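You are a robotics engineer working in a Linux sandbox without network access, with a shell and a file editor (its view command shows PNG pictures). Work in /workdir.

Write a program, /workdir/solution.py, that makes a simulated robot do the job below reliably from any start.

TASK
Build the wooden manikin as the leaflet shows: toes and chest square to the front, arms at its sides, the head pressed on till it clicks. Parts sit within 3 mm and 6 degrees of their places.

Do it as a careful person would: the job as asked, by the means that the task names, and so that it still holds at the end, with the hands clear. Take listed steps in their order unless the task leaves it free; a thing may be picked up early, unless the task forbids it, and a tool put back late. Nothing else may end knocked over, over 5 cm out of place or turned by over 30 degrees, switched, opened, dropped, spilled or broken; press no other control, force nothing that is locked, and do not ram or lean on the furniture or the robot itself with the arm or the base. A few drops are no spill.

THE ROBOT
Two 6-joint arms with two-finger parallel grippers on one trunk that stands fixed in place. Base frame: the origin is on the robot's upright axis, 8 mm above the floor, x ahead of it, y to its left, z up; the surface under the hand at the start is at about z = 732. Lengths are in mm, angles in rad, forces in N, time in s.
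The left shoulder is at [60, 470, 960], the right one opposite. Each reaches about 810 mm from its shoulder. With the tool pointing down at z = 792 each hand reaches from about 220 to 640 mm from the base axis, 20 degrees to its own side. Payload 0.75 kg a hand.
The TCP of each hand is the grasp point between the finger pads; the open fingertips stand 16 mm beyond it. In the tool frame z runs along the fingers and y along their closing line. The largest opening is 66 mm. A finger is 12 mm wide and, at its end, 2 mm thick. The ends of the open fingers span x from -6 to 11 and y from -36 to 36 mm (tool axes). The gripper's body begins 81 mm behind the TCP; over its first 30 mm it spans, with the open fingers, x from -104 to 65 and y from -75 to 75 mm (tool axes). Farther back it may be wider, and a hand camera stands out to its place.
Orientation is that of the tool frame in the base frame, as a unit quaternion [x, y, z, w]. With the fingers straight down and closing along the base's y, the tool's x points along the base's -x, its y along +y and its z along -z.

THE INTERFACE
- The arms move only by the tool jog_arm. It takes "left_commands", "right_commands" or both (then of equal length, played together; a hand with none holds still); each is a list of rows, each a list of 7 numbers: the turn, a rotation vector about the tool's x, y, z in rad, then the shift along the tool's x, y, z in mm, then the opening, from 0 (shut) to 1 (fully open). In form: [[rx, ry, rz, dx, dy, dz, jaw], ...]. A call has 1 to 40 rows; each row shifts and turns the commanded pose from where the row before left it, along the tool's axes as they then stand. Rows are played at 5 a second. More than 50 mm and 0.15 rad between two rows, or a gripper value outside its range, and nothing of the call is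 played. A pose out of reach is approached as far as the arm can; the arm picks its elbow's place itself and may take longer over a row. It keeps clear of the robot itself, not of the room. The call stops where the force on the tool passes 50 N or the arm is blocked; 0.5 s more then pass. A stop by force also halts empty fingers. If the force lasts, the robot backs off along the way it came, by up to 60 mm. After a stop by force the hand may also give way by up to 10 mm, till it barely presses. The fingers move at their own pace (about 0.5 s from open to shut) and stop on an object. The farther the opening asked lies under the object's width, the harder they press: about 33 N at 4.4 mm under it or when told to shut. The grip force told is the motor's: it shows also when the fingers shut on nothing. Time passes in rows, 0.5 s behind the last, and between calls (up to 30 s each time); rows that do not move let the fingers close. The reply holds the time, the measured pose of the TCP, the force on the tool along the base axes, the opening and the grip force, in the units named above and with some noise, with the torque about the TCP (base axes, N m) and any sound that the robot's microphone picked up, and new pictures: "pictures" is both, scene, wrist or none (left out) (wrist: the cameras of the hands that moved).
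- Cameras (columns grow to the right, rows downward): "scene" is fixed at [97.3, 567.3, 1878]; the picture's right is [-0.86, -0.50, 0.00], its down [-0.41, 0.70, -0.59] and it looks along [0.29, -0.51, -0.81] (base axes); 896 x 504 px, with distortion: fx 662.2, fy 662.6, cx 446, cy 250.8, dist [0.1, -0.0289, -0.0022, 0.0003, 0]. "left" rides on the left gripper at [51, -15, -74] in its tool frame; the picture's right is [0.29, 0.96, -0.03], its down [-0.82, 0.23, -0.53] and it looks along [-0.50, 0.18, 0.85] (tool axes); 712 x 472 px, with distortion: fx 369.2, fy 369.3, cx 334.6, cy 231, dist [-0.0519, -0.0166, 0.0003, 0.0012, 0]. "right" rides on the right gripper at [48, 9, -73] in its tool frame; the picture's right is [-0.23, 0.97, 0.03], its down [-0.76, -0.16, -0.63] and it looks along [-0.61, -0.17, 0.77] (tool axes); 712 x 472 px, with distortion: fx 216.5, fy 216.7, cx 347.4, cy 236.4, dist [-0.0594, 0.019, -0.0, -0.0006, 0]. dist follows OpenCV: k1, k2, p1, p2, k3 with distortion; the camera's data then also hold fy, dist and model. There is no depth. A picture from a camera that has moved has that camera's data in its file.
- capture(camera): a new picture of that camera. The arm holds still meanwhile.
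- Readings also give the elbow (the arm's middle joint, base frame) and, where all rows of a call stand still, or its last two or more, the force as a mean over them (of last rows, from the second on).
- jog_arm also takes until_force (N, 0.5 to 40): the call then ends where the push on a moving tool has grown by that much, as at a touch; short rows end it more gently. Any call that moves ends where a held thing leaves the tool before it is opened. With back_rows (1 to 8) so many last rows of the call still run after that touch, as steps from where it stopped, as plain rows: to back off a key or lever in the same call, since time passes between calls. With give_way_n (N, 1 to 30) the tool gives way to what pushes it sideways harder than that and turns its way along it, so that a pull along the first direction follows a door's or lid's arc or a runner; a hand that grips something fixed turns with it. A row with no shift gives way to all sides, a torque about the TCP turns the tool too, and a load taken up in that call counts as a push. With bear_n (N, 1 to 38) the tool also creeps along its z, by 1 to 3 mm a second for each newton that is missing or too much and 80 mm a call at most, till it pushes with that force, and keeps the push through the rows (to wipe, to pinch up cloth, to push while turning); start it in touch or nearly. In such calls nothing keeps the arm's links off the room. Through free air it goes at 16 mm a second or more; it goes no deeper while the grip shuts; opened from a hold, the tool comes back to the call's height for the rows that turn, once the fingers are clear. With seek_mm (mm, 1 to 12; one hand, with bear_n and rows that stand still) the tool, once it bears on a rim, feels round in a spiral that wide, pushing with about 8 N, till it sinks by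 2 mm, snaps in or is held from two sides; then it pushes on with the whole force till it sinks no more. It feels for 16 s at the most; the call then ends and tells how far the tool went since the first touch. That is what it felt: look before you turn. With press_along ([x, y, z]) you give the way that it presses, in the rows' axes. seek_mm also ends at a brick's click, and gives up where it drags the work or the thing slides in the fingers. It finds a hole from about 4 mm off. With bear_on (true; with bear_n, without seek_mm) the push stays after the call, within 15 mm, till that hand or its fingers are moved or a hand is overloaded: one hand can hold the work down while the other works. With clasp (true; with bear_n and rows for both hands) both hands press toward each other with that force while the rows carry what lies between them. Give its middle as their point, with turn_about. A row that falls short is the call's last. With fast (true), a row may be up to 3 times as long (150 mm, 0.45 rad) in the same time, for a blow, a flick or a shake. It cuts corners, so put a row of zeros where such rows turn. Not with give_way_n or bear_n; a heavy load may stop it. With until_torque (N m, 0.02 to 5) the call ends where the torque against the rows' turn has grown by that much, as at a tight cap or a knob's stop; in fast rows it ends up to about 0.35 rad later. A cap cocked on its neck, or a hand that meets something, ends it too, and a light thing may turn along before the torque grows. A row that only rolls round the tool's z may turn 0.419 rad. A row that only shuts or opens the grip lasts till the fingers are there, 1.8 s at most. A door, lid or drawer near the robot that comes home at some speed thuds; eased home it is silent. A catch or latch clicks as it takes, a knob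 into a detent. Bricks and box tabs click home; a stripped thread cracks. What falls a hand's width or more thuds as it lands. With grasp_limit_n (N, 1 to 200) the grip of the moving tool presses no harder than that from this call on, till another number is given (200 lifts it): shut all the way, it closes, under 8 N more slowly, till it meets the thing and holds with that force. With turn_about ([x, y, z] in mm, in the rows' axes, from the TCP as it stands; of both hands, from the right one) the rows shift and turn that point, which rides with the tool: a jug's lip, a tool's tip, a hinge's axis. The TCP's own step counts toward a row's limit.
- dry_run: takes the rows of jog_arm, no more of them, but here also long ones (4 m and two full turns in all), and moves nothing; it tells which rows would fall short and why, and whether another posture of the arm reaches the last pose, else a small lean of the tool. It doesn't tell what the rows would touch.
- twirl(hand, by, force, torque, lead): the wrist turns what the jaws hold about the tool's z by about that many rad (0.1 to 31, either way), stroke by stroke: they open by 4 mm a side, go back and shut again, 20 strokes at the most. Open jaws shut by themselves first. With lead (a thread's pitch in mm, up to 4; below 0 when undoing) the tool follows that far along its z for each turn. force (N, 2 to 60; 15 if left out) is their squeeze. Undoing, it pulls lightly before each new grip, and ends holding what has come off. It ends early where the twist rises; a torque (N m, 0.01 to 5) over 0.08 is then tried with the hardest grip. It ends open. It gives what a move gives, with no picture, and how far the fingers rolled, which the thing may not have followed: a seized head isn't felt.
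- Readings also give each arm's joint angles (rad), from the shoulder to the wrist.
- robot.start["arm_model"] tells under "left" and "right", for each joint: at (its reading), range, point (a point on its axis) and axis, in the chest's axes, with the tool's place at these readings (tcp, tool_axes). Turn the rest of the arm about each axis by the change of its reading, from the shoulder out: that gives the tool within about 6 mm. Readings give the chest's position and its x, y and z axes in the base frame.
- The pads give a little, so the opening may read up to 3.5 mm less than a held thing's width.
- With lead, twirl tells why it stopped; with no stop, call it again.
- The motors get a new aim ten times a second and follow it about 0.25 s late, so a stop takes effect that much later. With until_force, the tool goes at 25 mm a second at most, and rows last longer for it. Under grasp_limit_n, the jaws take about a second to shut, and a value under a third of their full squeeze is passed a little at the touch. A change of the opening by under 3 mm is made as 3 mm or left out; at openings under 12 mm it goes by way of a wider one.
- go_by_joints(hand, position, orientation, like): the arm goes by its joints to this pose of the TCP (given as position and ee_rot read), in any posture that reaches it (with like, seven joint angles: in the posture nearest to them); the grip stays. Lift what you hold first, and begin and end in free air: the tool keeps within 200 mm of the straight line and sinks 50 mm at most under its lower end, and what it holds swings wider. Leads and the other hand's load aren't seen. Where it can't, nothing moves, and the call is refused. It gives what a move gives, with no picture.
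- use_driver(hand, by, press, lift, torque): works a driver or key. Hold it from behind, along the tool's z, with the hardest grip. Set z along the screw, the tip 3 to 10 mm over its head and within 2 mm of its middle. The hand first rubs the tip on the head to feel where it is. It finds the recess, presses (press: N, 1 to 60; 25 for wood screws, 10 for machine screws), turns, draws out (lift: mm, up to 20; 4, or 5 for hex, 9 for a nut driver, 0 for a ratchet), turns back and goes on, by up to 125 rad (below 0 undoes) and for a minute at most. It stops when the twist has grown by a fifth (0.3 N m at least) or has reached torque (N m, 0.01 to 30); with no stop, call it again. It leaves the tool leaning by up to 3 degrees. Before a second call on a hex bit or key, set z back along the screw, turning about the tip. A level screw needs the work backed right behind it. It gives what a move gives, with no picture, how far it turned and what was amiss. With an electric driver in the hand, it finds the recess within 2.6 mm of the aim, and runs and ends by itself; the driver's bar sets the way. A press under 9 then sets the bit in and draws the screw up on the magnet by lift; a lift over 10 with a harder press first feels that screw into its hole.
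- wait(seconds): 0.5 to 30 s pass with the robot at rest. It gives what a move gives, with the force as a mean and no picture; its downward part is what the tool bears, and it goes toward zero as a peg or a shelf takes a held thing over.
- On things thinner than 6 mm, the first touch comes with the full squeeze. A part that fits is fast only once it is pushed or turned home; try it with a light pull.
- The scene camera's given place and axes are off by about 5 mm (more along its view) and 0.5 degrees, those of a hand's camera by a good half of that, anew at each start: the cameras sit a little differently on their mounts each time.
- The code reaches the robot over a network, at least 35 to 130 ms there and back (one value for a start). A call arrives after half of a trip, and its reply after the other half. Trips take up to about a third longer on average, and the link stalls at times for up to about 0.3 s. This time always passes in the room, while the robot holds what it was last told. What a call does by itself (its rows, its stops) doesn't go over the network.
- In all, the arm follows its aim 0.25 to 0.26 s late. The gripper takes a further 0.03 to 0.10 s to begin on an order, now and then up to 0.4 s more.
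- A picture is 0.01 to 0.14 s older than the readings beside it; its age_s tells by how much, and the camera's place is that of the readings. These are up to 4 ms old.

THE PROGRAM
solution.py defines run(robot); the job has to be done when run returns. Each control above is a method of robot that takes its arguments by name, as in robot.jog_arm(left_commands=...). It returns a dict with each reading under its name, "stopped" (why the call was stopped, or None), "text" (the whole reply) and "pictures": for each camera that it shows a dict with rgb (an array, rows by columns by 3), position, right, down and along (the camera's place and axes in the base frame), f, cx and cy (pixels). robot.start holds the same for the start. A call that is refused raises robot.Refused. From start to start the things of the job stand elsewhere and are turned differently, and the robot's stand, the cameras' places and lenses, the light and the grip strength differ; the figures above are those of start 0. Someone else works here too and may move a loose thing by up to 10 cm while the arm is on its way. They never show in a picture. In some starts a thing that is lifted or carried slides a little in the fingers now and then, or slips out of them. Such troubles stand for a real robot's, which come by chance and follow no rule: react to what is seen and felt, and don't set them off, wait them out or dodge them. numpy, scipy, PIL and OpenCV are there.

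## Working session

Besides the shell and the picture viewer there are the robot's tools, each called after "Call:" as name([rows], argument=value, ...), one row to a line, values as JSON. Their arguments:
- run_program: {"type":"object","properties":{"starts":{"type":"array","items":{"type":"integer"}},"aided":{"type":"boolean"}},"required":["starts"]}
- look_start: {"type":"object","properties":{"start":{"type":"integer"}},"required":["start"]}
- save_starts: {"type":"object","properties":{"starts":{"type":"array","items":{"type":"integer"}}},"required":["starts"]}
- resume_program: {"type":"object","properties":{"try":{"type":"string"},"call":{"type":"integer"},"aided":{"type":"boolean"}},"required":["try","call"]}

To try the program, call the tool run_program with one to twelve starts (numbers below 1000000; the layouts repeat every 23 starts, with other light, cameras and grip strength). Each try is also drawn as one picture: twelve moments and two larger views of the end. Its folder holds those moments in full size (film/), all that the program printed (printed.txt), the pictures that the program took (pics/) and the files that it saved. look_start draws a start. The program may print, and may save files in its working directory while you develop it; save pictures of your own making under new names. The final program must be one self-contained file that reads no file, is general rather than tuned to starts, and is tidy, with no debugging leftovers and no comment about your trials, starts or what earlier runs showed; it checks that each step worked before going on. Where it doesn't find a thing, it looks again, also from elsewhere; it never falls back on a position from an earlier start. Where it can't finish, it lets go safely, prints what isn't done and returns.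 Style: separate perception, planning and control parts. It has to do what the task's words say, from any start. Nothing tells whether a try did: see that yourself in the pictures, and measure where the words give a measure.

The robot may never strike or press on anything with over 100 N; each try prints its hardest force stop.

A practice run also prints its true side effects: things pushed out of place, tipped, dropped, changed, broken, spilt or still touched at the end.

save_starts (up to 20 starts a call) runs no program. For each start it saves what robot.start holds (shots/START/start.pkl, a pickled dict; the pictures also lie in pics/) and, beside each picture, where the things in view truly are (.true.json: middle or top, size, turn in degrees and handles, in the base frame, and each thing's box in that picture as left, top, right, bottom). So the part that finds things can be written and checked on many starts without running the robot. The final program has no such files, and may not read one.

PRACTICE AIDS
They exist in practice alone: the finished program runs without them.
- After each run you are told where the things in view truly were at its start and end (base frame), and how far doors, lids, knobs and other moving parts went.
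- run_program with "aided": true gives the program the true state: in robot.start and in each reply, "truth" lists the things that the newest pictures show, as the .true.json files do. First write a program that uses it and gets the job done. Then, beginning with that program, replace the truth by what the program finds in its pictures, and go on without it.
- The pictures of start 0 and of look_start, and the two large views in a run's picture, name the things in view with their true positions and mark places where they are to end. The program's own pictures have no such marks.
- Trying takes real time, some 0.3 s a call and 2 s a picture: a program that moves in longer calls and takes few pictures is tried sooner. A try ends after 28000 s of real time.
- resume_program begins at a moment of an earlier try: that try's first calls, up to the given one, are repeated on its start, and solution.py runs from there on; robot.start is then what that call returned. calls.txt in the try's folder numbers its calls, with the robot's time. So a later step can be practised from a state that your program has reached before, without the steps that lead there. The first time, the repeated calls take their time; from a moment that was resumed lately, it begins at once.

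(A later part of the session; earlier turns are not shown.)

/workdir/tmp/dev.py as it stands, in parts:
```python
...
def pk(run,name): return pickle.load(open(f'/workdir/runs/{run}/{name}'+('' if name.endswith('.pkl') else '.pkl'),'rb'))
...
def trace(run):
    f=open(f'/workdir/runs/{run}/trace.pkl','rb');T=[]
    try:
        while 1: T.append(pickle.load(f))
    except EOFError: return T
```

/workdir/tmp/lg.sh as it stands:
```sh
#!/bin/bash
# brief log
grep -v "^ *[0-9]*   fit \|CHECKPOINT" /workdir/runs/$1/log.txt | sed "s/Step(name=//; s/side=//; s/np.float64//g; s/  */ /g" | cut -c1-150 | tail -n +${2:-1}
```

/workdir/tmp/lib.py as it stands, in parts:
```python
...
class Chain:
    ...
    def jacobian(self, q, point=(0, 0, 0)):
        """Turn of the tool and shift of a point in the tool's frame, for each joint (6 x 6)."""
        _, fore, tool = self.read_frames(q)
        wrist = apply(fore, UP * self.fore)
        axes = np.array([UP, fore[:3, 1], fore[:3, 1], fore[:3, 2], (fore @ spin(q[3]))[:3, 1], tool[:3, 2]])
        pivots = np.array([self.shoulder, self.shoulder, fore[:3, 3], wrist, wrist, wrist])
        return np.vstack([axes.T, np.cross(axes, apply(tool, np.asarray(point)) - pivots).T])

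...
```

```bash
cd /workdir/tmp && grep CHECKP ../runs/031_start8/log.txt | awk '{printf "%s:%s/%s  ", $1,$3,$4}'; echo; ./lg.sh 031_start8 | grep -v "closed\|aimed\|lowered True\|PLACED [stw]\|PLACED hip" | tail -n +14
```

```text
180:309.30/320s  241:437.50/480s  308:557.60/634s  367:668.50/771s  424:772.20/908s  479:864.70/1018s  540:975.50/1179s  604:1080.80/1358s  773:1367.30/1662s  827:1462.60/1800s  904:1621.40/2148s  983:1781.40/2482s  1066:1932.30/2744s  1145:2099.00/3119s  1321:2427.30/3792s  1394:2576.30/4138s  1471:2726.20/4388s  1549:2876.90/4604s  1628:3034.20/4898s  1665:3118.40/4965s  1730:3234.70/5305s  1767:3322.30/5378s  
 511 measured h85.7 a1.6 turn0.0 tilt0.9 rise 75.72
 543 GRASP chest left cost 2.0 w29.3 at [393. 201. 779.] dir [ 0.24 0.59 -0.77] -> 'chest', 0)
 576 measured h71.7 a2.0 turn-0.3 tilt2.0 rise 60.69
 604 PLACED chest 0 h-0.8 a0.4 turn-1.3 tilt0.8 1358s
 607 GRASP arm left cost 2.3 w12.4 at [458. 177. 874.] dir [-0.01 0.4 -0.92] -> 'arm', 1)
 637 measured h28.4 a1.6 turn1.1 tilt0.6 rise 16.70
 665 TROUBLE the arm is not seen where it should be fetch deliver locate_on_seat require_seen
 719 TROUBLE the plinth is not seen take_stock find_plinth
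 773 FOUND head0.61 arm0.62
 773 GRASP arm right cost 1.2 w12.4 at [ 444. -222. 874.] dir [-0.02 0.41 -0.91] -> 'arm', -1)
 802 measured h30.0 a1.7 turn-0.3 tilt0.4 rise 16.70
 827 PLACED arm -1 h0.5 a1.1 turn0.3 tilt3.6 1800s
 864 PLACED chest 0 h-0.6 a0.4 turn0.2 tilt0.5 1869s
 864 PLACED arm 1 h0.4 a0.7 turn-3.4 tilt4.0 1869s
 864 GRASP arm left cost 1.3 w12.4 at [306. -65. 971.] dir [ 0.19 -0.53 -0.83] -> 'arm', 1)
 875 fit_from 1 arm 0.41 177
 890 measured h0.8 a1.4 turn-0.5 tilt3.6 rise 16.70
 941 PLACED chest 0 h-0.8 a0.3 turn-1.6 tilt0.7 2221s
 941 PLACED arm 1 h0.7 a0.8 turn-3.4 tilt3.9 2221s
 941 GRASP arm left cost 1.3 w12.4 at [306. -65. 971.] dir [ 0.19 -0.52 -0.83] -> 'arm', 1)
 952 fit_from 1 arm 0.42 177
 965 measured h0.8 a1.7 turn0.6 tilt3.4 rise 16.70
1020 PLACED chest 0 h-0.9 a0.7 turn5.0 tilt1.2 2543s
1020 GRASP chest right cost 0.0 w28.3 at [318. -92. 959.] dir [ 0. -0.02 -1. ] -> 'chest', 0)
1044 measured h-0.7 a1.6 turn3.2 tilt2.1 rise 60.69
1103 PLACED chest 0 h-0.5 a0.5 turn-0.6 tilt0.8 2819s
1103 PLACED arm 1 h0.2 a0.7 turn-3.3 tilt3.9 2819s
1103 GRASP arm left cost 1.2 w12.4 at [306. -66. 971.] dir [ 0.19 -0.52 -0.83] -> 'arm', 1)
1127 measured h0.7 a1.8 turn-3.3 tilt3.3 rise 16.70
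1182 PLACED chest 0 h-0.6 a0.7 turn-1.4 tilt0.4 3187s
1182 PLACED arm 1 h0.3 a0.9 turn-4.3 tilt3.9 3187s
1182 GRASP arm left cost 1.2 w12.4 at [307. -65. 971.] dir [ 0.18 -0.53 -0.83] -> 'arm', 1)
1193 fit_from 1 arm 0.39 181
1207 measured h0.3 a1.2 turn-0.7 tilt3.9 rise 16.70
1223 GRASP arm left cost 1.1 w12.4 at [306. -65. 972.] dir [ 0.17 -0.52 -0.83] -> 'arm', 1)
1247 fit_from 41 arm 0.51 245
1247 measured h0.5 a0.9 turn-2.0 tilt3.3 rise 16.70
1264 TROUBLE the arm is not seen where it should be inspect straighten locate_on_seat require_seen
1321 FOUND head0.65
1355 PLACED chest 0 h-0.7 a0.2 turn-1.4 tilt0.5 3850s
1355 PLACED arm 1 h0.4 a0.7 turn-7.5 tilt4.0 3850s
1355 GRASP arm left cost 1.2 w12.4 at [307. -65. 972.] dir [ 0.16 -0.54 -0.83] -> 'arm', 1)
1366 fit_from 1 arm 0.44 176
1381 measured h0.1 a1.3 turn-6.0 tilt3.5 rise 16.70
1431 PLACED chest 0 h-0.5 a0.6 turn-0.7 tilt0.7 4197s
1431 PLACED arm 1 h0.0 a1.0 turn-3.1 tilt3.9 4197s
1431 PLACED arm -1 h0.6 a0.9 turn8.1 tilt4.1 4197s
1431 GRASP arm right cost 1.3 w12.4 at [ 330. -120. 971.] dir [-0.21 0.35 -0.91] -> 'arm', -1)
1457 measured h0.3 a0.7 turn2.4 tilt5.0 rise 16.70
1508 PLACED chest 0 h-0.7 a1.0 turn-2.8 tilt1.0 4457s
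1508 GRASP chest left cost 0.0 w28.3 at [318. -93. 959.] dir [ 0.19 -0.46 -0.87] -> 'chest', 0)
1534 measured h-0.3 a1.6 turn-3.3 tilt1.7 rise 60.69
1586 PLACED chest 0 h-0.7 a0.8 turn1.1 tilt1.3 4675s
1586 PLACED arm 1 h0.4 a0.7 turn0.8 tilt4.0 4675s
1586 PLACED arm -1 h0.3 a1.1 turn9.3 tilt3.9 4675s
1586 GRASP arm right cost 1.3 w12.4 at [ 330. -119. 971.] dir [-0.21 0.35 -0.91] -> 'arm', -1)
1612 measured h0.6 a0.9 turn6.1 tilt4.2 rise 16.70
1665 PLACED chest 0 h-0.7 a0.7 turn0.5 tilt1.0 4965s
1665 PLACED arm 1 h0.3 a0.8 turn0.3 tilt3.9 4965s
1665 PLACED arm -1 h0.7 a1.1 turn1.0 tilt3.9 4965s
1665 GRASP head right cost 6.8 w25.9 at [ 425. -182. 766.] dir [-0.14 -0.29 -0.95] -> 'head', 0)
1694 measured h24.4 a2.4 turn-0.0 tilt0.2 rise 12.10
1703 lowered False h7.8 a0.6 turn0.0 tilt0.6 [ 1.3 -0.1 6.9]
1713 measured h7.3 a0.2 turn-0.0 tilt0.9 rise 12.10
1718 lowered False h5.3 a1.4 turn0.0 tilt0.7 [1.8 0. 8.6]
1730 PLACED head 0 h4.5 a0.8 turn-0.0 tilt1.2 5305s
1767 PLACED chest 0 h-0.5 a0.6 turn1.8 tilt0.6 5378s
1767 PLACED arm 1 h0.1 a1.1 turn2.4 tilt3.9 5378s
1767 PLACED arm -1 h0.7 a0.9 turn-1.9 tilt3.7 5378s
1767 PLACED head 0 h5.0 a0.1 turn0.0 tilt1.5 5378s
1767 EXC NotImplementedError() work:2258 advance:2227 press_head:2020
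1767 END 5378s
```

View /workdir/runs/031_start4/film.png

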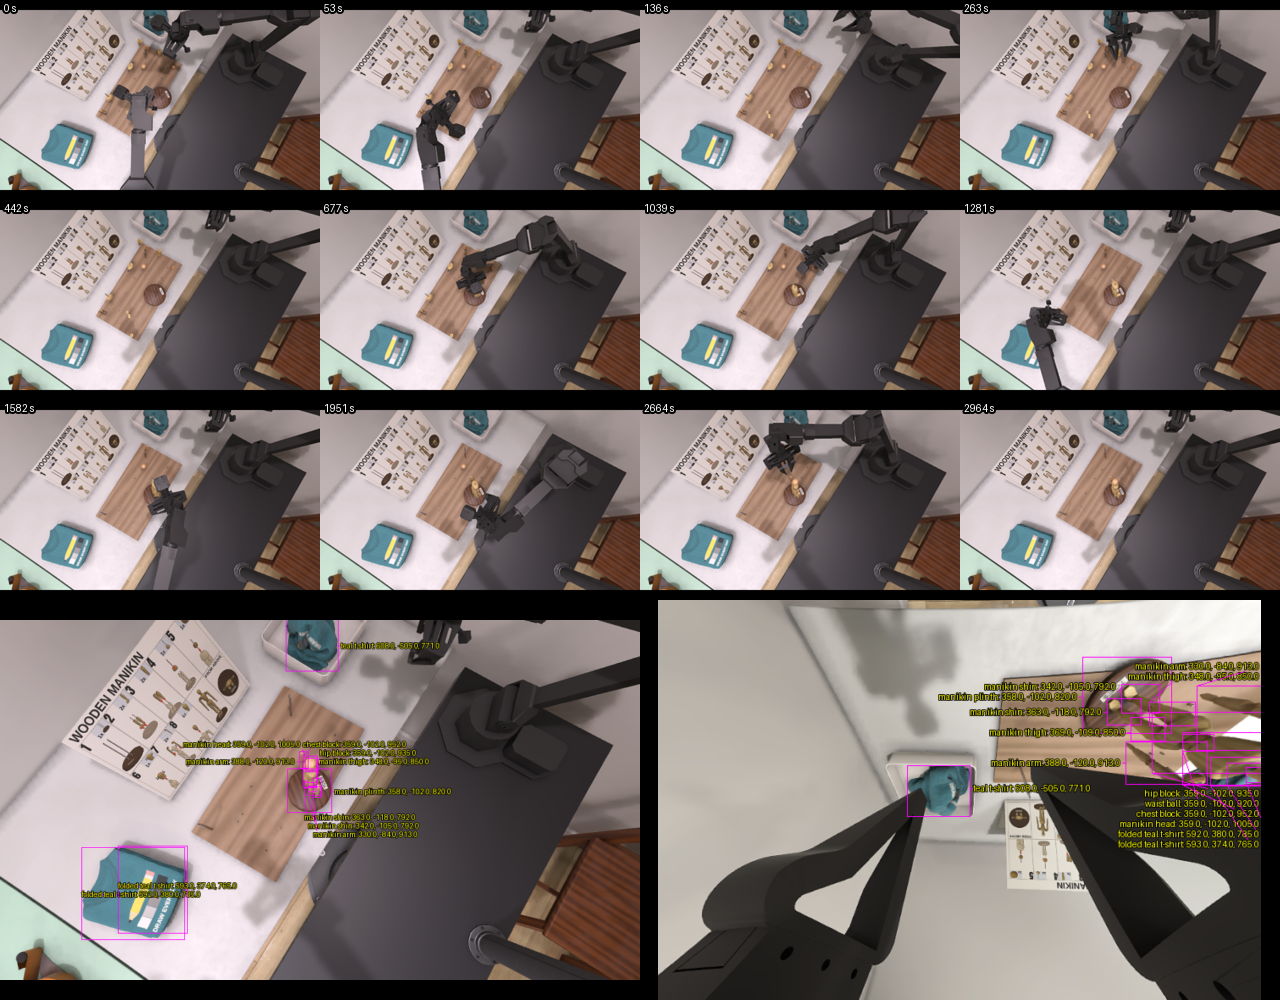

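```bash
cd /workdir/tmp && cat > e.py <<'E'
from dev import *
for run in('031_start4','031_start8'):
  T=trace(run);j=pk(run,'scene')
  for a in j.rig.arms:
    R=[t for t in T if t[4]==a.side and t[6] is not None and t[3][0]=='send'];c=a.chain
    Q=np.array([t[5] for t in R]);E=np.array([t[6]-t[5] for t in R]);tau=np.array([c.jacobian(t[5]).T@np.r_[t[9],t[8]*1e-3] for t in R]);W=np.array([t[7] for t in R])
    G=np.array([c.jacobian(q,(-15,0,-120))[5]*1e-3 for q in Q]);out=[]
    for i in range(6):
        X=np.c_[-tau[:,i],np.ones(len(R)),G[:,i],np.sin(Q[:,1]+c.crank)*(i==1),np.sin(Q[:,1]+Q[:,2])*(i in(1,2))];b=np.linalg.lstsq(X,E[:,i],rcond=None)[0]
        out.append(f'{b[0]*1e3:.1f}({np.std(E[:,i]-X@b)*1e3:.1f},fr{np.median(-tau[:,i]*W[:,i]):.2f})')
    print(run,a.side,len(R),*out)
E
python3 e.py
```

```text
031_start4 left 310 -0.1(4.2,fr0.05) 4.0(20.3,fr0.31) 5.3(14.2,fr1.14) 1.2(7.3,fr0.05) 0.1(6.5,fr0.21) 38.9(7.2,fr0.00)
031_start4 right 489 1.3(2.8,fr0.10) 10.0(17.0,fr0.24) 3.8(5.4,fr0.92) 3.5(3.6,fr0.01) -1.3(4.8,fr-0.15) 32.6(4.7,fr0.01)
031_start8 left 423 0.1(3.3,fr0.03) 5.6(15.8,fr0.11) 4.9(9.5,fr1.16) 1.1(5.4,fr0.02) -0.2(5.4,fr0.03) 3.0(6.3,fr-0.00)
031_start8 right 416 0.9(3.8,fr0.08) 6.4(11.6,fr0.54) 3.8(6.8,fr0.81) 4.1(4.8,fr-0.02) -0.0(5.1,fr0.03) 17.2(5.1,fr0.00)
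```

```bash
cd /workdir && ls src tmp | head -100 && wc -l src/*.py && cat build.sh r.sh
```

```text
src:
00_head.py
10_kinematics.py
20_shapes.py
22_manikin.py
30_views.py
32_fitting.py
34_finding.py
40_planning.py
42_grips.py
50_control.py
52_handling.py
60_job.py
dev.py
e12.py
e13.py

tmp:
__pycache__
a1.py
a2.py
ba.py
ba1.pkl
ba12.pkl
ba17.pkl
ba2.py
board0.pkl
board13.pkl
board133.pkl
board137.pkl
board14.pkl
board15.pkl
board16.pkl
board2.pkl
board20.pkl
c1.py
c2.py
c3.py
c4.py
c5.py
c6.py
dev.py
e.py
ed.py
f2.py
fake.py
g1.py
g2.py
g3.py
g4.py
g5.py
g6.py
h1.py
h10.py
h2.py
h3.py
h4.py
h5.py
h6.py
h7.py
h8.py
h9.py
k2.py
k3.py
k3_0.txt
k3_1.txt
k4.py
k5.py
kfit.py
kin0.py
lg.sh
lib.py
m1.png
match25.pkl
mont.py
o1.txt
o2.txt
p1.py
parts0.pkl
parts13.pkl
parts133.pkl
parts137.pkl
parts14.pkl
parts15.pkl
parts16.pkl
parts2.pkl
parts20.pkl
plot.py
resume.txt
sf.py
t_cal.py
tm.py
truth.py
v1.py
   144 src/00_head.py
    86 src/10_kinematics.py
   163 src/20_shapes.py
   101 src/22_manikin.py
   168 src/30_views.py
   128 src/32_fitting.py
   322 src/34_finding.py
   121 src/40_planning.py
   351 src/42_grips.py
   263 src/50_control.py
   175 src/52_handling.py
   256 src/60_job.py
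    75 src/dev.py
    20 src/e12.py
    23 src/e13.py
  2396 total
#!/bin/bash
# build.sh [extra files...]  -> solution.py ; also lib.py without extras
cd /workdir; cat src/[0-9]*.py > tmp/lib.py; cat src/[0-9]*.py "$@" > solution.py; python3 -c "import ast;ast.parse(open('/workdir/solution.py').read())"
#!/bin/bash
# r.sh RUN CALL : prepare a resume
echo /workdir/runs/$1/ck$2.pkl > /workdir/tmp/resume.txt; ls $(cat /workdir/tmp/resume.txt) >/dev/null; /workdir/build.sh src/dev.py ${@:3}
```

```bash
cd /workdir && cat src/00_head.py src/10_kinematics.py src/22_manikin.py
```

```text
"""Builds the wooden manikin with two arms.

The program calibrates both arms from their own pictures, finds the board, the plinth and the
parts by fitting their shapes to those pictures, and then threads one part after the other onto
its pin while the free hand watches from the side.

Sections: geometry, kinematics, shapes, perception, planning, control, the job.
Lengths are in mm and angles in rad; a pose is a 4 x 4 matrix in the base frame.
"""
import contextlib
import functools
import itertools
from collections import Counter, namedtuple
from dataclasses import dataclass, replace

import cv2
import numpy as np
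from scipy import ndimage
from scipy.spatial import ConvexHull, cKDTree
from scipy.spatial.transform import Rotation

SIDES = ("left", "right")
UP = np.array([0.0, 0.0, 1.0])
DEG = np.pi / 180


class Trouble(Exception):
    """A step did not work out; the message tells what was seen or felt."""


class NoWay(Trouble):
    """No free way was found, and nothing has moved."""


def first(entry):
    return entry[0]


# ======================================================================================
# Geometry
# ======================================================================================

def unit(v):
    v = np.asarray(v, float)
    return v / np.maximum(np.linalg.norm(v, axis=-1, keepdims=True), 1e-12)


def length(v):
    return np.linalg.norm(v, axis=-1)


def angle_between(a, b):
    return np.arccos(np.clip(np.sum(unit(a) * unit(b), axis=-1), -1, 1))


def wrap(angle, period=2 * np.pi):
    return (angle + period / 2) % period - period / 2


def about(axis, angle):
    """Rotation matrices about the coordinate axis 0, 1 or 2."""
    angle = np.asarray(angle, float)
    i, j = (axis + 1) % 3, (axis + 2) % 3
    out = np.zeros(angle.shape + (3, 3))
    out[..., axis, axis] = 1
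    out[..., i, i] = out[..., j, j] = np.cos(angle)
    out[..., j, i] = np.sin(angle)
    out[..., i, j] = -np.sin(angle)
    return out


def rotation(vector):
    return cv2.Rodrigues(np.array(vector, float))[0]


def rotation_vector(matrix):
    return Rotation.from_matrix(matrix).as_rotvec()


def swing(a, b):
    """The smallest rotation that takes direction a to direction b."""
    return rotation(unit(np.cross(a, b)) * angle_between(a, b))


def pose_of(turn=np.eye(3), place=(0, 0, 0)):
    turn, place = np.asarray(turn, float), np.asarray(place, float)
    out = np.zeros(np.broadcast_shapes(turn.shape[:-2], place.shape[:-1]) + (4, 4))
    out[..., :3, :3], out[..., :3, 3], out[..., 3, 3] = turn, place, 1
    return out


def shift(offset):
    return pose_of(place=offset)


def spin(angle):
    return pose_of(about(2, angle))


def pointing(azimuth, pitch, roll):
    """Tool poses that point along an azimuth and down by a pitch; at roll 0 the camera is below."""
    return pose_of(about(2, azimuth) @ about(1, np.pi / 2 + np.asarray(pitch)) @ about(2, roll))


def combinations_of(*values):
    return [column.ravel() for column in np.meshgrid(*values, indexing="ij")]


def full_turn(count):
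    return np.arange(count) * 2 * np.pi / count


def inverse(pose):
    back = np.swapaxes(pose[..., :3, :3], -1, -2)
    return pose_of(back, -(back @ pose[..., :3, 3:])[..., 0])


def apply(pose, points):
    """Points given in a pose's frame, in the outer frame; a stack of poses gives a stack."""
    if pose.ndim == 2:
        return points @ pose[:3, :3].T + pose[:3, 3]
    return points @ np.swapaxes(pose[..., :3, :3], -1, -2) + pose[..., None, :3, 3]


def nudged(pose, twist):
    """A pose turned about its own origin and shifted, both in base axes."""
    return pose_of(rotation(twist[:3]) @ pose[:3, :3], pose[:3, 3] + twist[3:])


def twist_between(start, end):
    return np.r_[rotation_vector(end[:3, :3] @ start[:3, :3].T), end[:3, 3] - start[:3, 3]]


def heading(pose):
    return np.arctan2(pose[1, 0], pose[0, 0])


def straight_line(start, end, step, turn=0.05):
    """Poses from just after start to end, at most one step and one turn apart."""
    twist = twist_between(start, end)
    count = max(1, int(np.ceil(max(length(twist[3:]) / step, length(twist[:3]) / turn))))
    return np.array([nudged(start, twist * (k + 1) / count) for k in range(count)])


# ======================================================================================
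# Kinematics
# ======================================================================================

class Chain:
    """One arm: waist, shoulder, elbow and a three-joint wrist.

    Joint values are those that the motors read. The true angles differ from them by constant
    offsets, and the arm's foot stands a little off its place. The calibration finds both;
    "read" poses leave them out, as the robot itself does.
    """
    MOTORS = [0, 1, 3, 4, 5, 6]

    def __init__(self, model, chest):
        points = np.array(model["point"], float) + chest
        hand = np.sign(model["axis"][0][2])
        self.signs = np.array([hand, 1, 1, hand, 1, hand])
        self.low, self.high = np.sort(np.array(model["range"])[self.MOTORS].T * self.signs, axis=0)
        self.shoulder = points[1]
        self.upper = length(points[3] - points[1])
        self.fore = length(points[5] - points[3])
        self.tool = length(np.array(model["tcp"]) + chest - points[5])
        self.crank = model["at"][3] - angle_between(points[3] - points[1], points[5] - points[3])
        self.offsets, self.foot = np.zeros(6), np.eye(4)

    def correct(self, offsets, twist):
        self.offsets = offsets.copy()
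        self.foot = nudged(shift(self.shoulder), twist) @ shift(-self.shoulder)

    def from_reading(self, angles):
        return np.array(angles, float)[self.MOTORS] * self.signs

    def to_reading(self, q):
        return np.insert(q * self.signs, 2, 0.0).tolist()

    def read_frames(self, q):
        """Upper arm, forearm and tool; each link reaches along its frame's z."""
        waist = about(2, q[..., 0])
        upper, fore = waist @ about(1, q[..., 1] + self.crank), waist @ about(1, q[..., 1] + q[..., 2])
        tool = fore @ about(2, q[..., 3]) @ about(1, q[..., 4]) @ about(2, q[..., 5])
        elbow = self.shoulder + self.upper * upper[..., 2]
        tcp = elbow + self.fore * fore[..., 2] + self.tool * tool[..., 2]
        return pose_of(upper, self.shoulder), pose_of(fore, elbow), pose_of(tool, tcp)

    def frames(self, q):
        return [self.foot @ frame for frame in self.read_frames(q + self.offsets)]

    def read_pose(self, q):
        return self.read_frames(q)[2]

    def pose(self, q):
        return self.foot @ self.read_pose(q + self.offsets)

    def jacobian(self, q, point=(0, 0, 0)):
        """Turn of the tool and shift of a point in the tool's frame, for each joint (6 x 6)."""
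        _, fore, tool = self.read_frames(q)
        wrist = apply(fore, UP * self.fore)
        axes = np.array([UP, fore[:3, 1], fore[:3, 1], fore[:3, 2], (fore @ spin(q[3]))[:3, 1], tool[:3, 2]])
        pivots = np.array([self.shoulder, self.shoulder, fore[:3, 3], wrist, wrist, wrist])
        return np.vstack([axes.T, np.cross(axes, apply(tool, np.asarray(point)) - pivots).T])

    def solve_read(self, pose):
        """Joint values for read poses, elbow up and wrist bent forward; NaN if out of reach."""
        wrist = pose[..., :3, 3] - self.tool * pose[..., :3, 2] - self.shoulder
        cosine = (length(wrist) ** 2 - self.upper ** 2 - self.fore ** 2) / (2 * self.upper * self.fore)
        fold = np.where(np.abs(cosine) < 1, np.arccos(np.clip(cosine, -1, 1)), np.nan)
        waist = np.arctan2(wrist[..., 1], wrist[..., 0])
        shoulder = (np.arctan2(length(wrist[..., :2]), wrist[..., 2]) - self.crank
                    - np.arctan2(self.fore * np.sin(fold), self.upper + self.fore * np.cos(fold)))
        elbow = fold + self.crank
        rest = np.swapaxes(about(2, waist) @ about(1, shoulder + elbow), -1, -2) @ pose[..., :3, :3]
        return np.stack([waist, shoulder, elbow,
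                         np.arctan2(rest[..., 1, 2], rest[..., 0, 2]),
                         np.arccos(np.clip(rest[..., 2, 2], -1, 1)),
                         np.arctan2(rest[..., 2, 1], -rest[..., 2, 0])], axis=-1)

    def solve(self, pose):
        return self.solve_read(inverse(self.foot) @ pose) - self.offsets

    def within_limits(self, q, margin=0.06):
        """Whether joints are in range, with elbow and wrist bent and the wrist off the waist's axis."""
        stretched = (q[..., 2] < self.crank + 0.2 + margin) | (q[..., 4] < 0.17 + margin)
        out = self.upper * np.sin(q[..., 1] + self.crank) + self.fore * np.sin(q[..., 1] + q[..., 2])
        return np.all((q > self.low + margin) & (q < self.high - margin), axis=-1) & ~stretched & (out > 120 + 200 * margin)


# The kit at its usual size. A part's frame lies at the lower mouth of its bore, with z along the
# bore and the figure's front towards -y.
HEIGHT = {"plinth": 17.3, "shin": 56.0, "thigh": 58.0, "hip": 32.7, "waist": 14.85, "chest": 48.0, "arm": 14.5}
ROD_TOP, LEG_SPREAD, SPINE_TOP = 147.0, 11.65, 107.5
SHOULDER_SPREAD, SHOULDER_SEAT, SHOULDER_TOP = 29.5, 28.5, 45.0
BOARD = (250.0, 135.0, 10.0)
POSTS, POST_SEAT, POST_TOP = [(-215, 90), (180, 70)], 120.0, 136.0
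PEGS = [(-60, 60), (40, 60), (105, 50), (-162, 40), (-138, 40), (-190, -70), (-120, -70), (120, -70), (190, -70)]
LABEL = [(x, y, HEIGHT["plinth"]) for x, y in ((-20.5, -35), (20.5, -35), (20.5, -48.5), (-20.5, -48.5))]
ROUND_PARTS = ("thigh", "waist", "head")


def pin(low, high, x=0.0, y=0.0):
    return turned({low: 1.8, high - 2: 1.8, high: 0.9}, x, y, sides=12)


def kit_solids():
    disc = turned({0: 62, 12.5: 62, HEIGHT["plinth"]: 55}, sides=32)
    foot = [(side * (x - bevel), y + bevel, z) for side in (1, -1) for x, y in ((6.3, -5), (7.8, -21.5), (4.3, -31.7))
            for z, bevel in ((0, 0), (6, 0), (7.7, 1.3))]
    limb = (turned({-82: 2.5, -81: 3.3, -56: 5.4, -49.3: 4, -45.5: 5, -42: 3.8, -40: 4.7, -7: 6.1, 7: 5.3, 11: 2.3}, sides=16)
            + turned({-101.4: 1.6, -92: 5.4, -86: 5.2, -82: 3.6}, oval=0.53, sides=16))
    slant = shift([12.1, 0, 0]) @ pose_of(about(1, -4 * DEG))
    return {
        "board": ([block((-BOARD[0], BOARD[0]), (-BOARD[1], BOARD[1]), (-1, BOARD[2] - 1))]
                  + [turned({BOARD[2]: 3.5, POST_SEAT: 3.5}, x, y, sides=12)[0] for x, y in POSTS]),
        "disc": disc,
        "plinth": disc + pin(17, ROD_TOP, LEG_SPREAD) + pin(17, ROD_TOP, -LEG_SPREAD),
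        "shin": turned({0: 7.3, 7: 7.3, 13: 5.4, 40: 8.2, 56: 6.3})[::-1] + [Solid(np.array(foot))],
        "thigh": turned({0: 4.5, 2: 6.5, 5: 7.5, 8: 7, 10.4: 6, 10.5: 7.4, 46: 10.6, 58: 8})[::-1],
        "hip": turned({0: 13.3, 8: 14.9, 20: 13.3, 31.5: 9.8, 32.7: 8}, oval=1.6) + pin(32, SPINE_TOP),
        "waist": turned({0: 7.5, 3: 9.8, 7.4: 10.75, 11.85: 9.8, 14.85: 7.5}),
        "chest": (turned({0: 9.3, 30: 13.3, 40: 14, 45: 11.3, 48: 5.3}, oval=1.5) + [block((-33, 33), (-4, 4), (26, SHOULDER_SEAT))]
                  + pin(28, SHOULDER_TOP, SHOULDER_SPREAD) + pin(28, SHOULDER_TOP, -SHOULDER_SPREAD)),
        "arm": turned({0: 4.9, 3.7: 7.1, 7.25: 7.35, 10.5: 7, 14.5: 4.5}) + [solid.moved(slant) for solid in limb],
        "head": turned({0: 5.6, 9: 5.6, 15: 9.3, 25: 12, 32: 12.8, 38: 10.5, 42: 6.5, 44: 2})[::-1],
    }


KIT = kit_solids()


@functools.lru_cache(maxsize=None)
def kit_shape(name, scale):
    marks = np.zeros((0, 2, 3))
    if name == "plinth":
        marks = loop(LABEL, 10)
    elif name in HEIGHT and name != "hip":
        marks = loop(about(2, full_turn(12)) @ [2.4, 0, HEIGHT[name]], 1)
    return Shape([Solid(solid.corners * scale) for solid in KIT[name]], marks * [[scale], [1]],
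                 12.0 if name == "board" else 2.0)


@functools.lru_cache(maxsize=None)
def resting_poses(name, scale):
    """The ways in which a part can rest on the plane z = 0, with its weight over the origin."""
    shape = kit_shape(name, scale)
    hull, weight = Solid(shape.corners), shape.filling.mean(axis=0)
    heights = -(hull.normals @ weight + hull.levels)
    steady = hull.distance(weight + hull.normals * heights[:, None]) < 0.02
    downs = [-UP] * (name != "arm")
    for down in hull.normals[steady & (heights < 30)][np.argsort(heights[steady & (heights < 30)])]:
        if name in ROUND_PARTS:
            down = np.array([length(down[:2]), 0, -abs(down[2]) if name == "waist" else down[2]])
        if all(angle_between(down, other) > 0.5 for other in downs):
            downs.append(down)
    turns = [swing(down + [1e-6, 0, 0], -UP) for down in downs]
    return [pose_of(turn, [*-(turn @ weight)[:2], -(shape.corners @ turn[2]).min()]) for turn in turns]


@dataclass(eq=False)
class Thing:
    """A thing of the kit and where it is.

    So many points of its outline were last in sight, and the pictures bore out such a share of them.
    """
    name: str
    scale: float
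    pose: np.ndarray
    support: float = 0.0
    in_sight: int = 0

    @property
    def shape(self):
        return kit_shape(self.name, self.scale)

    @property
    def middle(self):
        return apply(self.pose, self.shape.solids[0].middle)

    def at(self, *point):
        """The thing's frame, moved to a point that is given at the kit's usual size."""
        return self.pose @ shift(np.multiply(point, self.scale))

    def adjust(self, change):
        pivot = shift(self.middle)
        self.pose = (nudged(pivot, change[:6]) @ inverse(pivot) @ self.pose
                     @ shift(-change[6] * self.shape.solids[0].middle))
        self.scale *= 1 + change[6]
```

```bash
cd /workdir && cat src/50_control.py
```

```text
# ======================================================================================
# Control
# ======================================================================================

class Arm:
    """Moves one arm in joint space and makes up for the sag and friction of its joints."""
    ROW_SHIFT, ROW_TURN, ROWS = 46.0, 0.14, 40

    def __init__(self, rig, side):
        self.rig, self.side = rig, side
        start = rig.robot.start
        self.chain = Chain(start["arm_model"][side], np.array(start["chest position"], float))
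        self.held = None            # the thing in the fingers
        self.take_reading(start)
        self.jaw = float(np.clip(self.width / FULL_OPENING, 0, 1))
        self.way = np.ones(6)       # the direction in which each joint last moved
        self.command = None         # the commanded pose, when known
        self.aim = None             # its joint values
        self.mount = inverse(self.pose) @ View(start["pictures"][side], side).told

    def take_reading(self, reply):
        """Merges the coarse joint angles with the finer reading of the tool's pose."""
        side = self.side
        q = self.chain.from_reading(reply[f"{side}_joint angles"])
        read = pose_of(Rotation.from_quat(reply[f"{side}_ee_rot"]).as_matrix(), reply[f"{side}_position"])
        weight = 1 / np.repeat([7e-4, 0.1], 3)
        rows = np.vstack([weight[:, None] * self.chain.jacobian(q), np.eye(6) / 6e-4])
        gap = np.r_[weight * twist_between(self.chain.read_pose(q), read), np.zeros(6)]
        q += np.linalg.lstsq(rows, gap, rcond=None)[0]
        if self.held:
            self.held.pose = self.chain.pose(q) @ inverse(self.hold)
        self.q, self.width = q, reply[f"{side}_grip_width"]
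        self.force = np.array(reply.get(f"{side}_mean force", reply[f"{side}_ft_force"]), float)

    @property
    def pose(self):
        return self.chain.pose(self.q)

    @property
    def hold(self):
        """The tool's pose in the frame of the held thing."""
        return inverse(self.held.pose) @ self.pose

    @property
    def front(self):
        """The fingers and what they hold, in the tool's frame."""
        load = [solid.moved(inverse(self.hold)) for solid in self.held.shape.solids] if self.held else []
        return fingers(round(self.width)) + load

    @property
    def covers(self):
        """The arm as it may stand in a camera's way: poses, solids and margins."""
        _, fore, tool = self.chain.frames(self.q)
        return [(tool, fingers(round(self.width)) + hand_back(self.mount), 2.0), (fore, LINK, 0.0)]

    def lead(self, q, way):
        """How far the command has to be ahead of joints that move in the given directions."""
        load = 6.4 * np.sin(q[1] + self.chain.crank) + 3.4 * np.sin(q[1] + q[2])
        sag = np.array([0, 2.3 + 3.25 * load, 6.5, 0.5, 1.5, 0])
        friction = np.array([2.4, 7.2 + 1.85 * abs(load), 7.5, 3.5, 4.0, 3.0])
        return (way * friction - sag) * 1e-3

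    def anchor(self, q):
        """Goes to q by the robot's own joint move, after which the commanded pose is known."""
        self.way = np.where(np.abs(q - self.q) > 0.01, np.sign(q - self.q), 0)
        aim = q + self.lead(q, self.way)
        pose = self.chain.read_pose(aim)
        self.aim = None
        self.rig.call("go_by_joints", hand=self.side, position=pose[:3, 3].tolist(),
                      orientation=Rotation.from_matrix(pose[:3, :3]).as_quat().tolist(),
                      like=self.chain.to_reading(aim))
        self.aim, self.command = aim, pose

    def send(self, aims, **options):
        """Plays joint commands as rows, rounded as the robot rounds them."""
        rows = []
        for aim in aims:
            twist = twist_between(self.command, self.chain.read_pose(aim))
            size = max(length(twist[3:]) / self.ROW_SHIFT, length(twist[:3]) / self.ROW_TURN)
            count = 1 + int(size / (3 if options.get("fast") else 1))
            for pose in self.chain.read_pose(np.linspace(self.aim, aim, count + 1)[1:]):
                step = inverse(self.command) @ pose
                turn, move = rotation_vector(step[:3, :3]).round(4), step[:3, 3].round(1)
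                rows.append([*turn.tolist(), *move.tolist(), self.jaw])
                self.command = self.command @ pose_of(rotation(turn), move)
            self.aim = aim
        for first in range(0, len(rows), self.ROWS):
            reply = self.rig.call("jog_arm", **{f"{self.side}_commands": rows[first:first + self.ROWS]}, **options)
            if reply["stopped"]:
                self.aim, self.command, self.way = self.q.copy(), self.chain.read_pose(self.q), np.zeros(6)
                raise Trouble(f"the {self.side} arm {reply['stopped']}")

    def follow(self, path, take_up=False, **options):
        """Leads the joints through the given values.

        With take_up, joints that turn back first get a row of their own to overcome friction.
        """
        aims, last = [], self.q
        stray = self.aim - self.q - self.lead(self.q, self.way)
        for q in path:
            way = np.where(np.abs(q - last) > 1e-6, np.sign(q - last), self.way)
            stray = stray * np.exp(-np.abs(q - last).max() / 0.02)
            stray = np.where(way == self.way, stray, 0.0)
            if take_up and np.any(way[1:3] != self.way[1:3]):
                aims.append(last + self.lead(last, 0.8 * way) + stray)
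            aims.append(q + self.lead(q, way) + stray)
            self.way, last = way, q
        self.send(aims, **options)

    def travel(self, path):
        """Moves through free air along a joint path, slowly at its ends and corners."""
        path = np.array([self.q, *path])
        bends = angle_between(path[1:-1] - path[:-2], path[2:] - path[1:-1])
        places = []
        for start, end in itertools.pairwise([0, *1 + np.flatnonzero(bends > 0.3), len(path) - 1]):
            shares = np.linspace(0, 1, 4 + int((end - start) / (2.5 if self.held else 4.0)))[1:]
            places += list(start + (end - start) * shares ** 2 * (3 - 2 * shares))
        self.follow(np.array([np.interp(places, np.arange(len(path)), joint) for joint in path.T]).T, fast=True)
        if np.abs(self.q - path[-1]).max() > 0.06:
            self.anchor(path[-1])

    def slide(self, goal, step=3.0, **options):
        """Moves the tool along a straight line."""
        path = np.array([self.q, *self.chain.solve(straight_line(self.pose, goal, step))])
        if not self.chain.within_limits(path[1:], -0.01).all() or np.abs(np.diff(path, axis=0)).max() > 0.5:
            raise Trouble(f"the {self.side} arm cannot follow a straight line there")
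        idle = np.abs(path - self.q).max(axis=0) < 8e-4
        path[:, idle] = self.q[idle]
        self.follow(path[1:], take_up=True, **options)

    def miss(self, goal, point, axis):
        """How far a point of the tool is from its goal: across the axis, along it, and the turn."""
        gap = apply(goal, point) - apply(self.pose, point)
        along = gap @ axis
        return length(gap - along * axis), abs(along), length(twist_between(self.pose, goal)[:3])

    def settle(self, goal, point=(0, 0, 0), axis=UP, within=(0.5, 1.0, 0.012), tries=10):
        """Creeps to a pose in small steps, sparing joints that would have to turn back."""
        point = np.asarray(point, float)
        weight = np.zeros((6, 6))
        weight[:3, :3] = np.eye(3) / within[2]
        weight[3:, 3:] = np.eye(3) / within[0] + np.outer(axis, axis) * (1 / within[1] - 1 / within[0])
        for attempt in range(tries):
            if np.all(self.miss(goal, point, axis) < np.multiply(within, 1 + 0.13 * attempt)):
                break
            gap = weight @ np.r_[twist_between(self.pose, goal)[:3], apply(goal, point) - apply(self.pose, point)]
            self.follow([self.q + self.best_step(weight @ self.chain.jacobian(self.q + self.chain.offsets, point), gap)])

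    def best_step(self, effect, gap):
        """The joint step that leaves the least error, counting how roughly each joint answers."""
        onward, back = np.full(6, 5e-4), np.array([1.2, 4.0, 3.0, 1.5, 1.5, 1.5]) * 1e-3
        best = (np.inf, None)
        for moving in itertools.product((False, True), repeat=6):
            moving = np.array(moving)
            if moving.any():
                step = np.zeros(6)
                step[moving] = np.linalg.lstsq(effect[:, moving], gap, rcond=None)[0]
                rough = moving * (np.where(step * self.way > 0, onward, back) + 0.05 * np.abs(step))
                cost = np.sum((gap - effect @ step) ** 2) + np.sum((effect * rough) ** 2)
                best = min(best, (cost, step), key=lambda entry: entry[0])
        return best[1]

    def set_jaw(self, width, force=200):
        self.jaw = float(np.clip(width / FULL_OPENING, 0, 1))
        self.send([self.aim, self.aim], grasp_limit_n=force)


class Rig:
    """The robot in its scene: moves the arms clear of all things and takes pictures with them."""

    def __init__(self, robot):
        self.robot, self.scene, self.heard = robot, None, ""
        self.arms = [Arm(self, side) for side in SIDES]
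        self.chance = np.random.default_rng(0)

    def call(self, name, **arguments):
        try:
            reply = getattr(self.robot, name)(**arguments)
        except self.robot.Refused as refusal:
            raise Trouble(f"{name} was refused: {refusal}") from refusal
        if "left_position" in reply:
            for arm in self.arms:
                arm.take_reading(reply)
        return reply

    def other(self, arm):
        return self.arms[1 - self.arms.index(arm)]

    def room(self, arm, without=None):
        other = self.other(arm)
        return Room(self.scene.obstacles(without or arm.held), self.scene.floor).beside(other, other.q, other.width)

    def rooms(self, part):
        return {arm: self.room(arm, part) for arm in self.arms}

    def go(self, arm, q):
        if not arm.chain.within_limits(q, 0.0):
            raise Trouble(f"the {arm.side} arm cannot reach there")
        if np.abs(arm.q - q).max() > 0.01:
            arm.travel(find_route(arm, q, self.room(arm)))

    def rest(self, *arms):
        for arm in arms:
            if np.abs(arm.q - rest_posture(arm)).max() > 0.04:
                self.go(arm, rest_posture(arm))
                arm.anchor(rest_posture(arm))
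            if arm.jaw < 1 and not arm.held:
                arm.set_jaw(FULL_OPENING)

    def look(self, arm):
        self.call("wait", seconds=0.5)
        view = View(self.call("capture", camera=arm.side)["pictures"][arm.side], arm.side, arm.q, arm.width)
        view.place_on(arm.chain, arm.mount)
        view.other_hand = self.other(arm).covers
        return view

    def look_at(self, arm, thing, eye, count, also=()):
        """Views of a thing, and also of some points, from other sides than an eye has and than each other."""
        probes = np.array([*apply(thing.pose, self.chance.choice(thing.shape.filling, 6)), *also])
        covers = [(one.pose, one.shape.solids, -2.0) for one in self.scene.things if one is not thing] + self.other(arm).covers
        views = []
        for _ in range(count):
            postures = view_postures(arm, probes, covers, [eye] + [view.eye for view in views], self.room(arm))
            for q in itertools.islice(postures, 0, 40, 10):
                with contextlib.suppress(NoWay):
                    self.go(arm, q)
                    views.append(self.look(arm))
                    break
        return views

    def watch(self, arm, thing, also=()):
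        """Views of a thing: one from the hand that works on it, and two from the other hand."""
        own = self.look(arm)
        views = [own, *self.look_at(self.other(arm), thing, own.eye, 2, also)]
        self.rest(self.other(arm))
        return views

    def tour(self, targets, pitches, distances, room):
        """Views of the targets by one arm after the other."""
        views = []
        for arm in self.arms:
            own = room.beside(self.other(arm), self.other(arm).q, FULL_OPENING)
            for q in survey_postures(arm, targets, pitches, distances, own, self.chance):
                with contextlib.suppress(NoWay):
                    arm.travel(find_route(arm, q, own))
                    views.append(self.look(arm))
            arm.travel(find_route(arm, rest_posture(arm), own))
        return views

    def overview(self, columns):
        """Views of the whole work area, taken from well above all that may be there."""
        targets = np.array(combinations_of([370, 490, 610], np.linspace(-330, 170, columns), [np.mean(WORK_Z)])).T
        points = block((680, 700), WORK_Y, (900, 1030)).skin(20)
        if self.scene:
            points = np.concatenate([points, self.scene.obstacles()])
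        return self.tour(targets, (0.6, 1.6), (220, 380), Room(points, lambda places: WORK_Z[1] + 125))

    def side_views(self, count):
        """Views from postures like those in which the arms will work on the figure."""
        targets = self.scene.plinth.middle + self.chance.uniform([-60, -120, 50], [60, 120, 260], (count, 3))
        return self.tour(targets, (0.0, 0.8), (60, 200), Room(self.scene.obstacles(), self.scene.floor))
```

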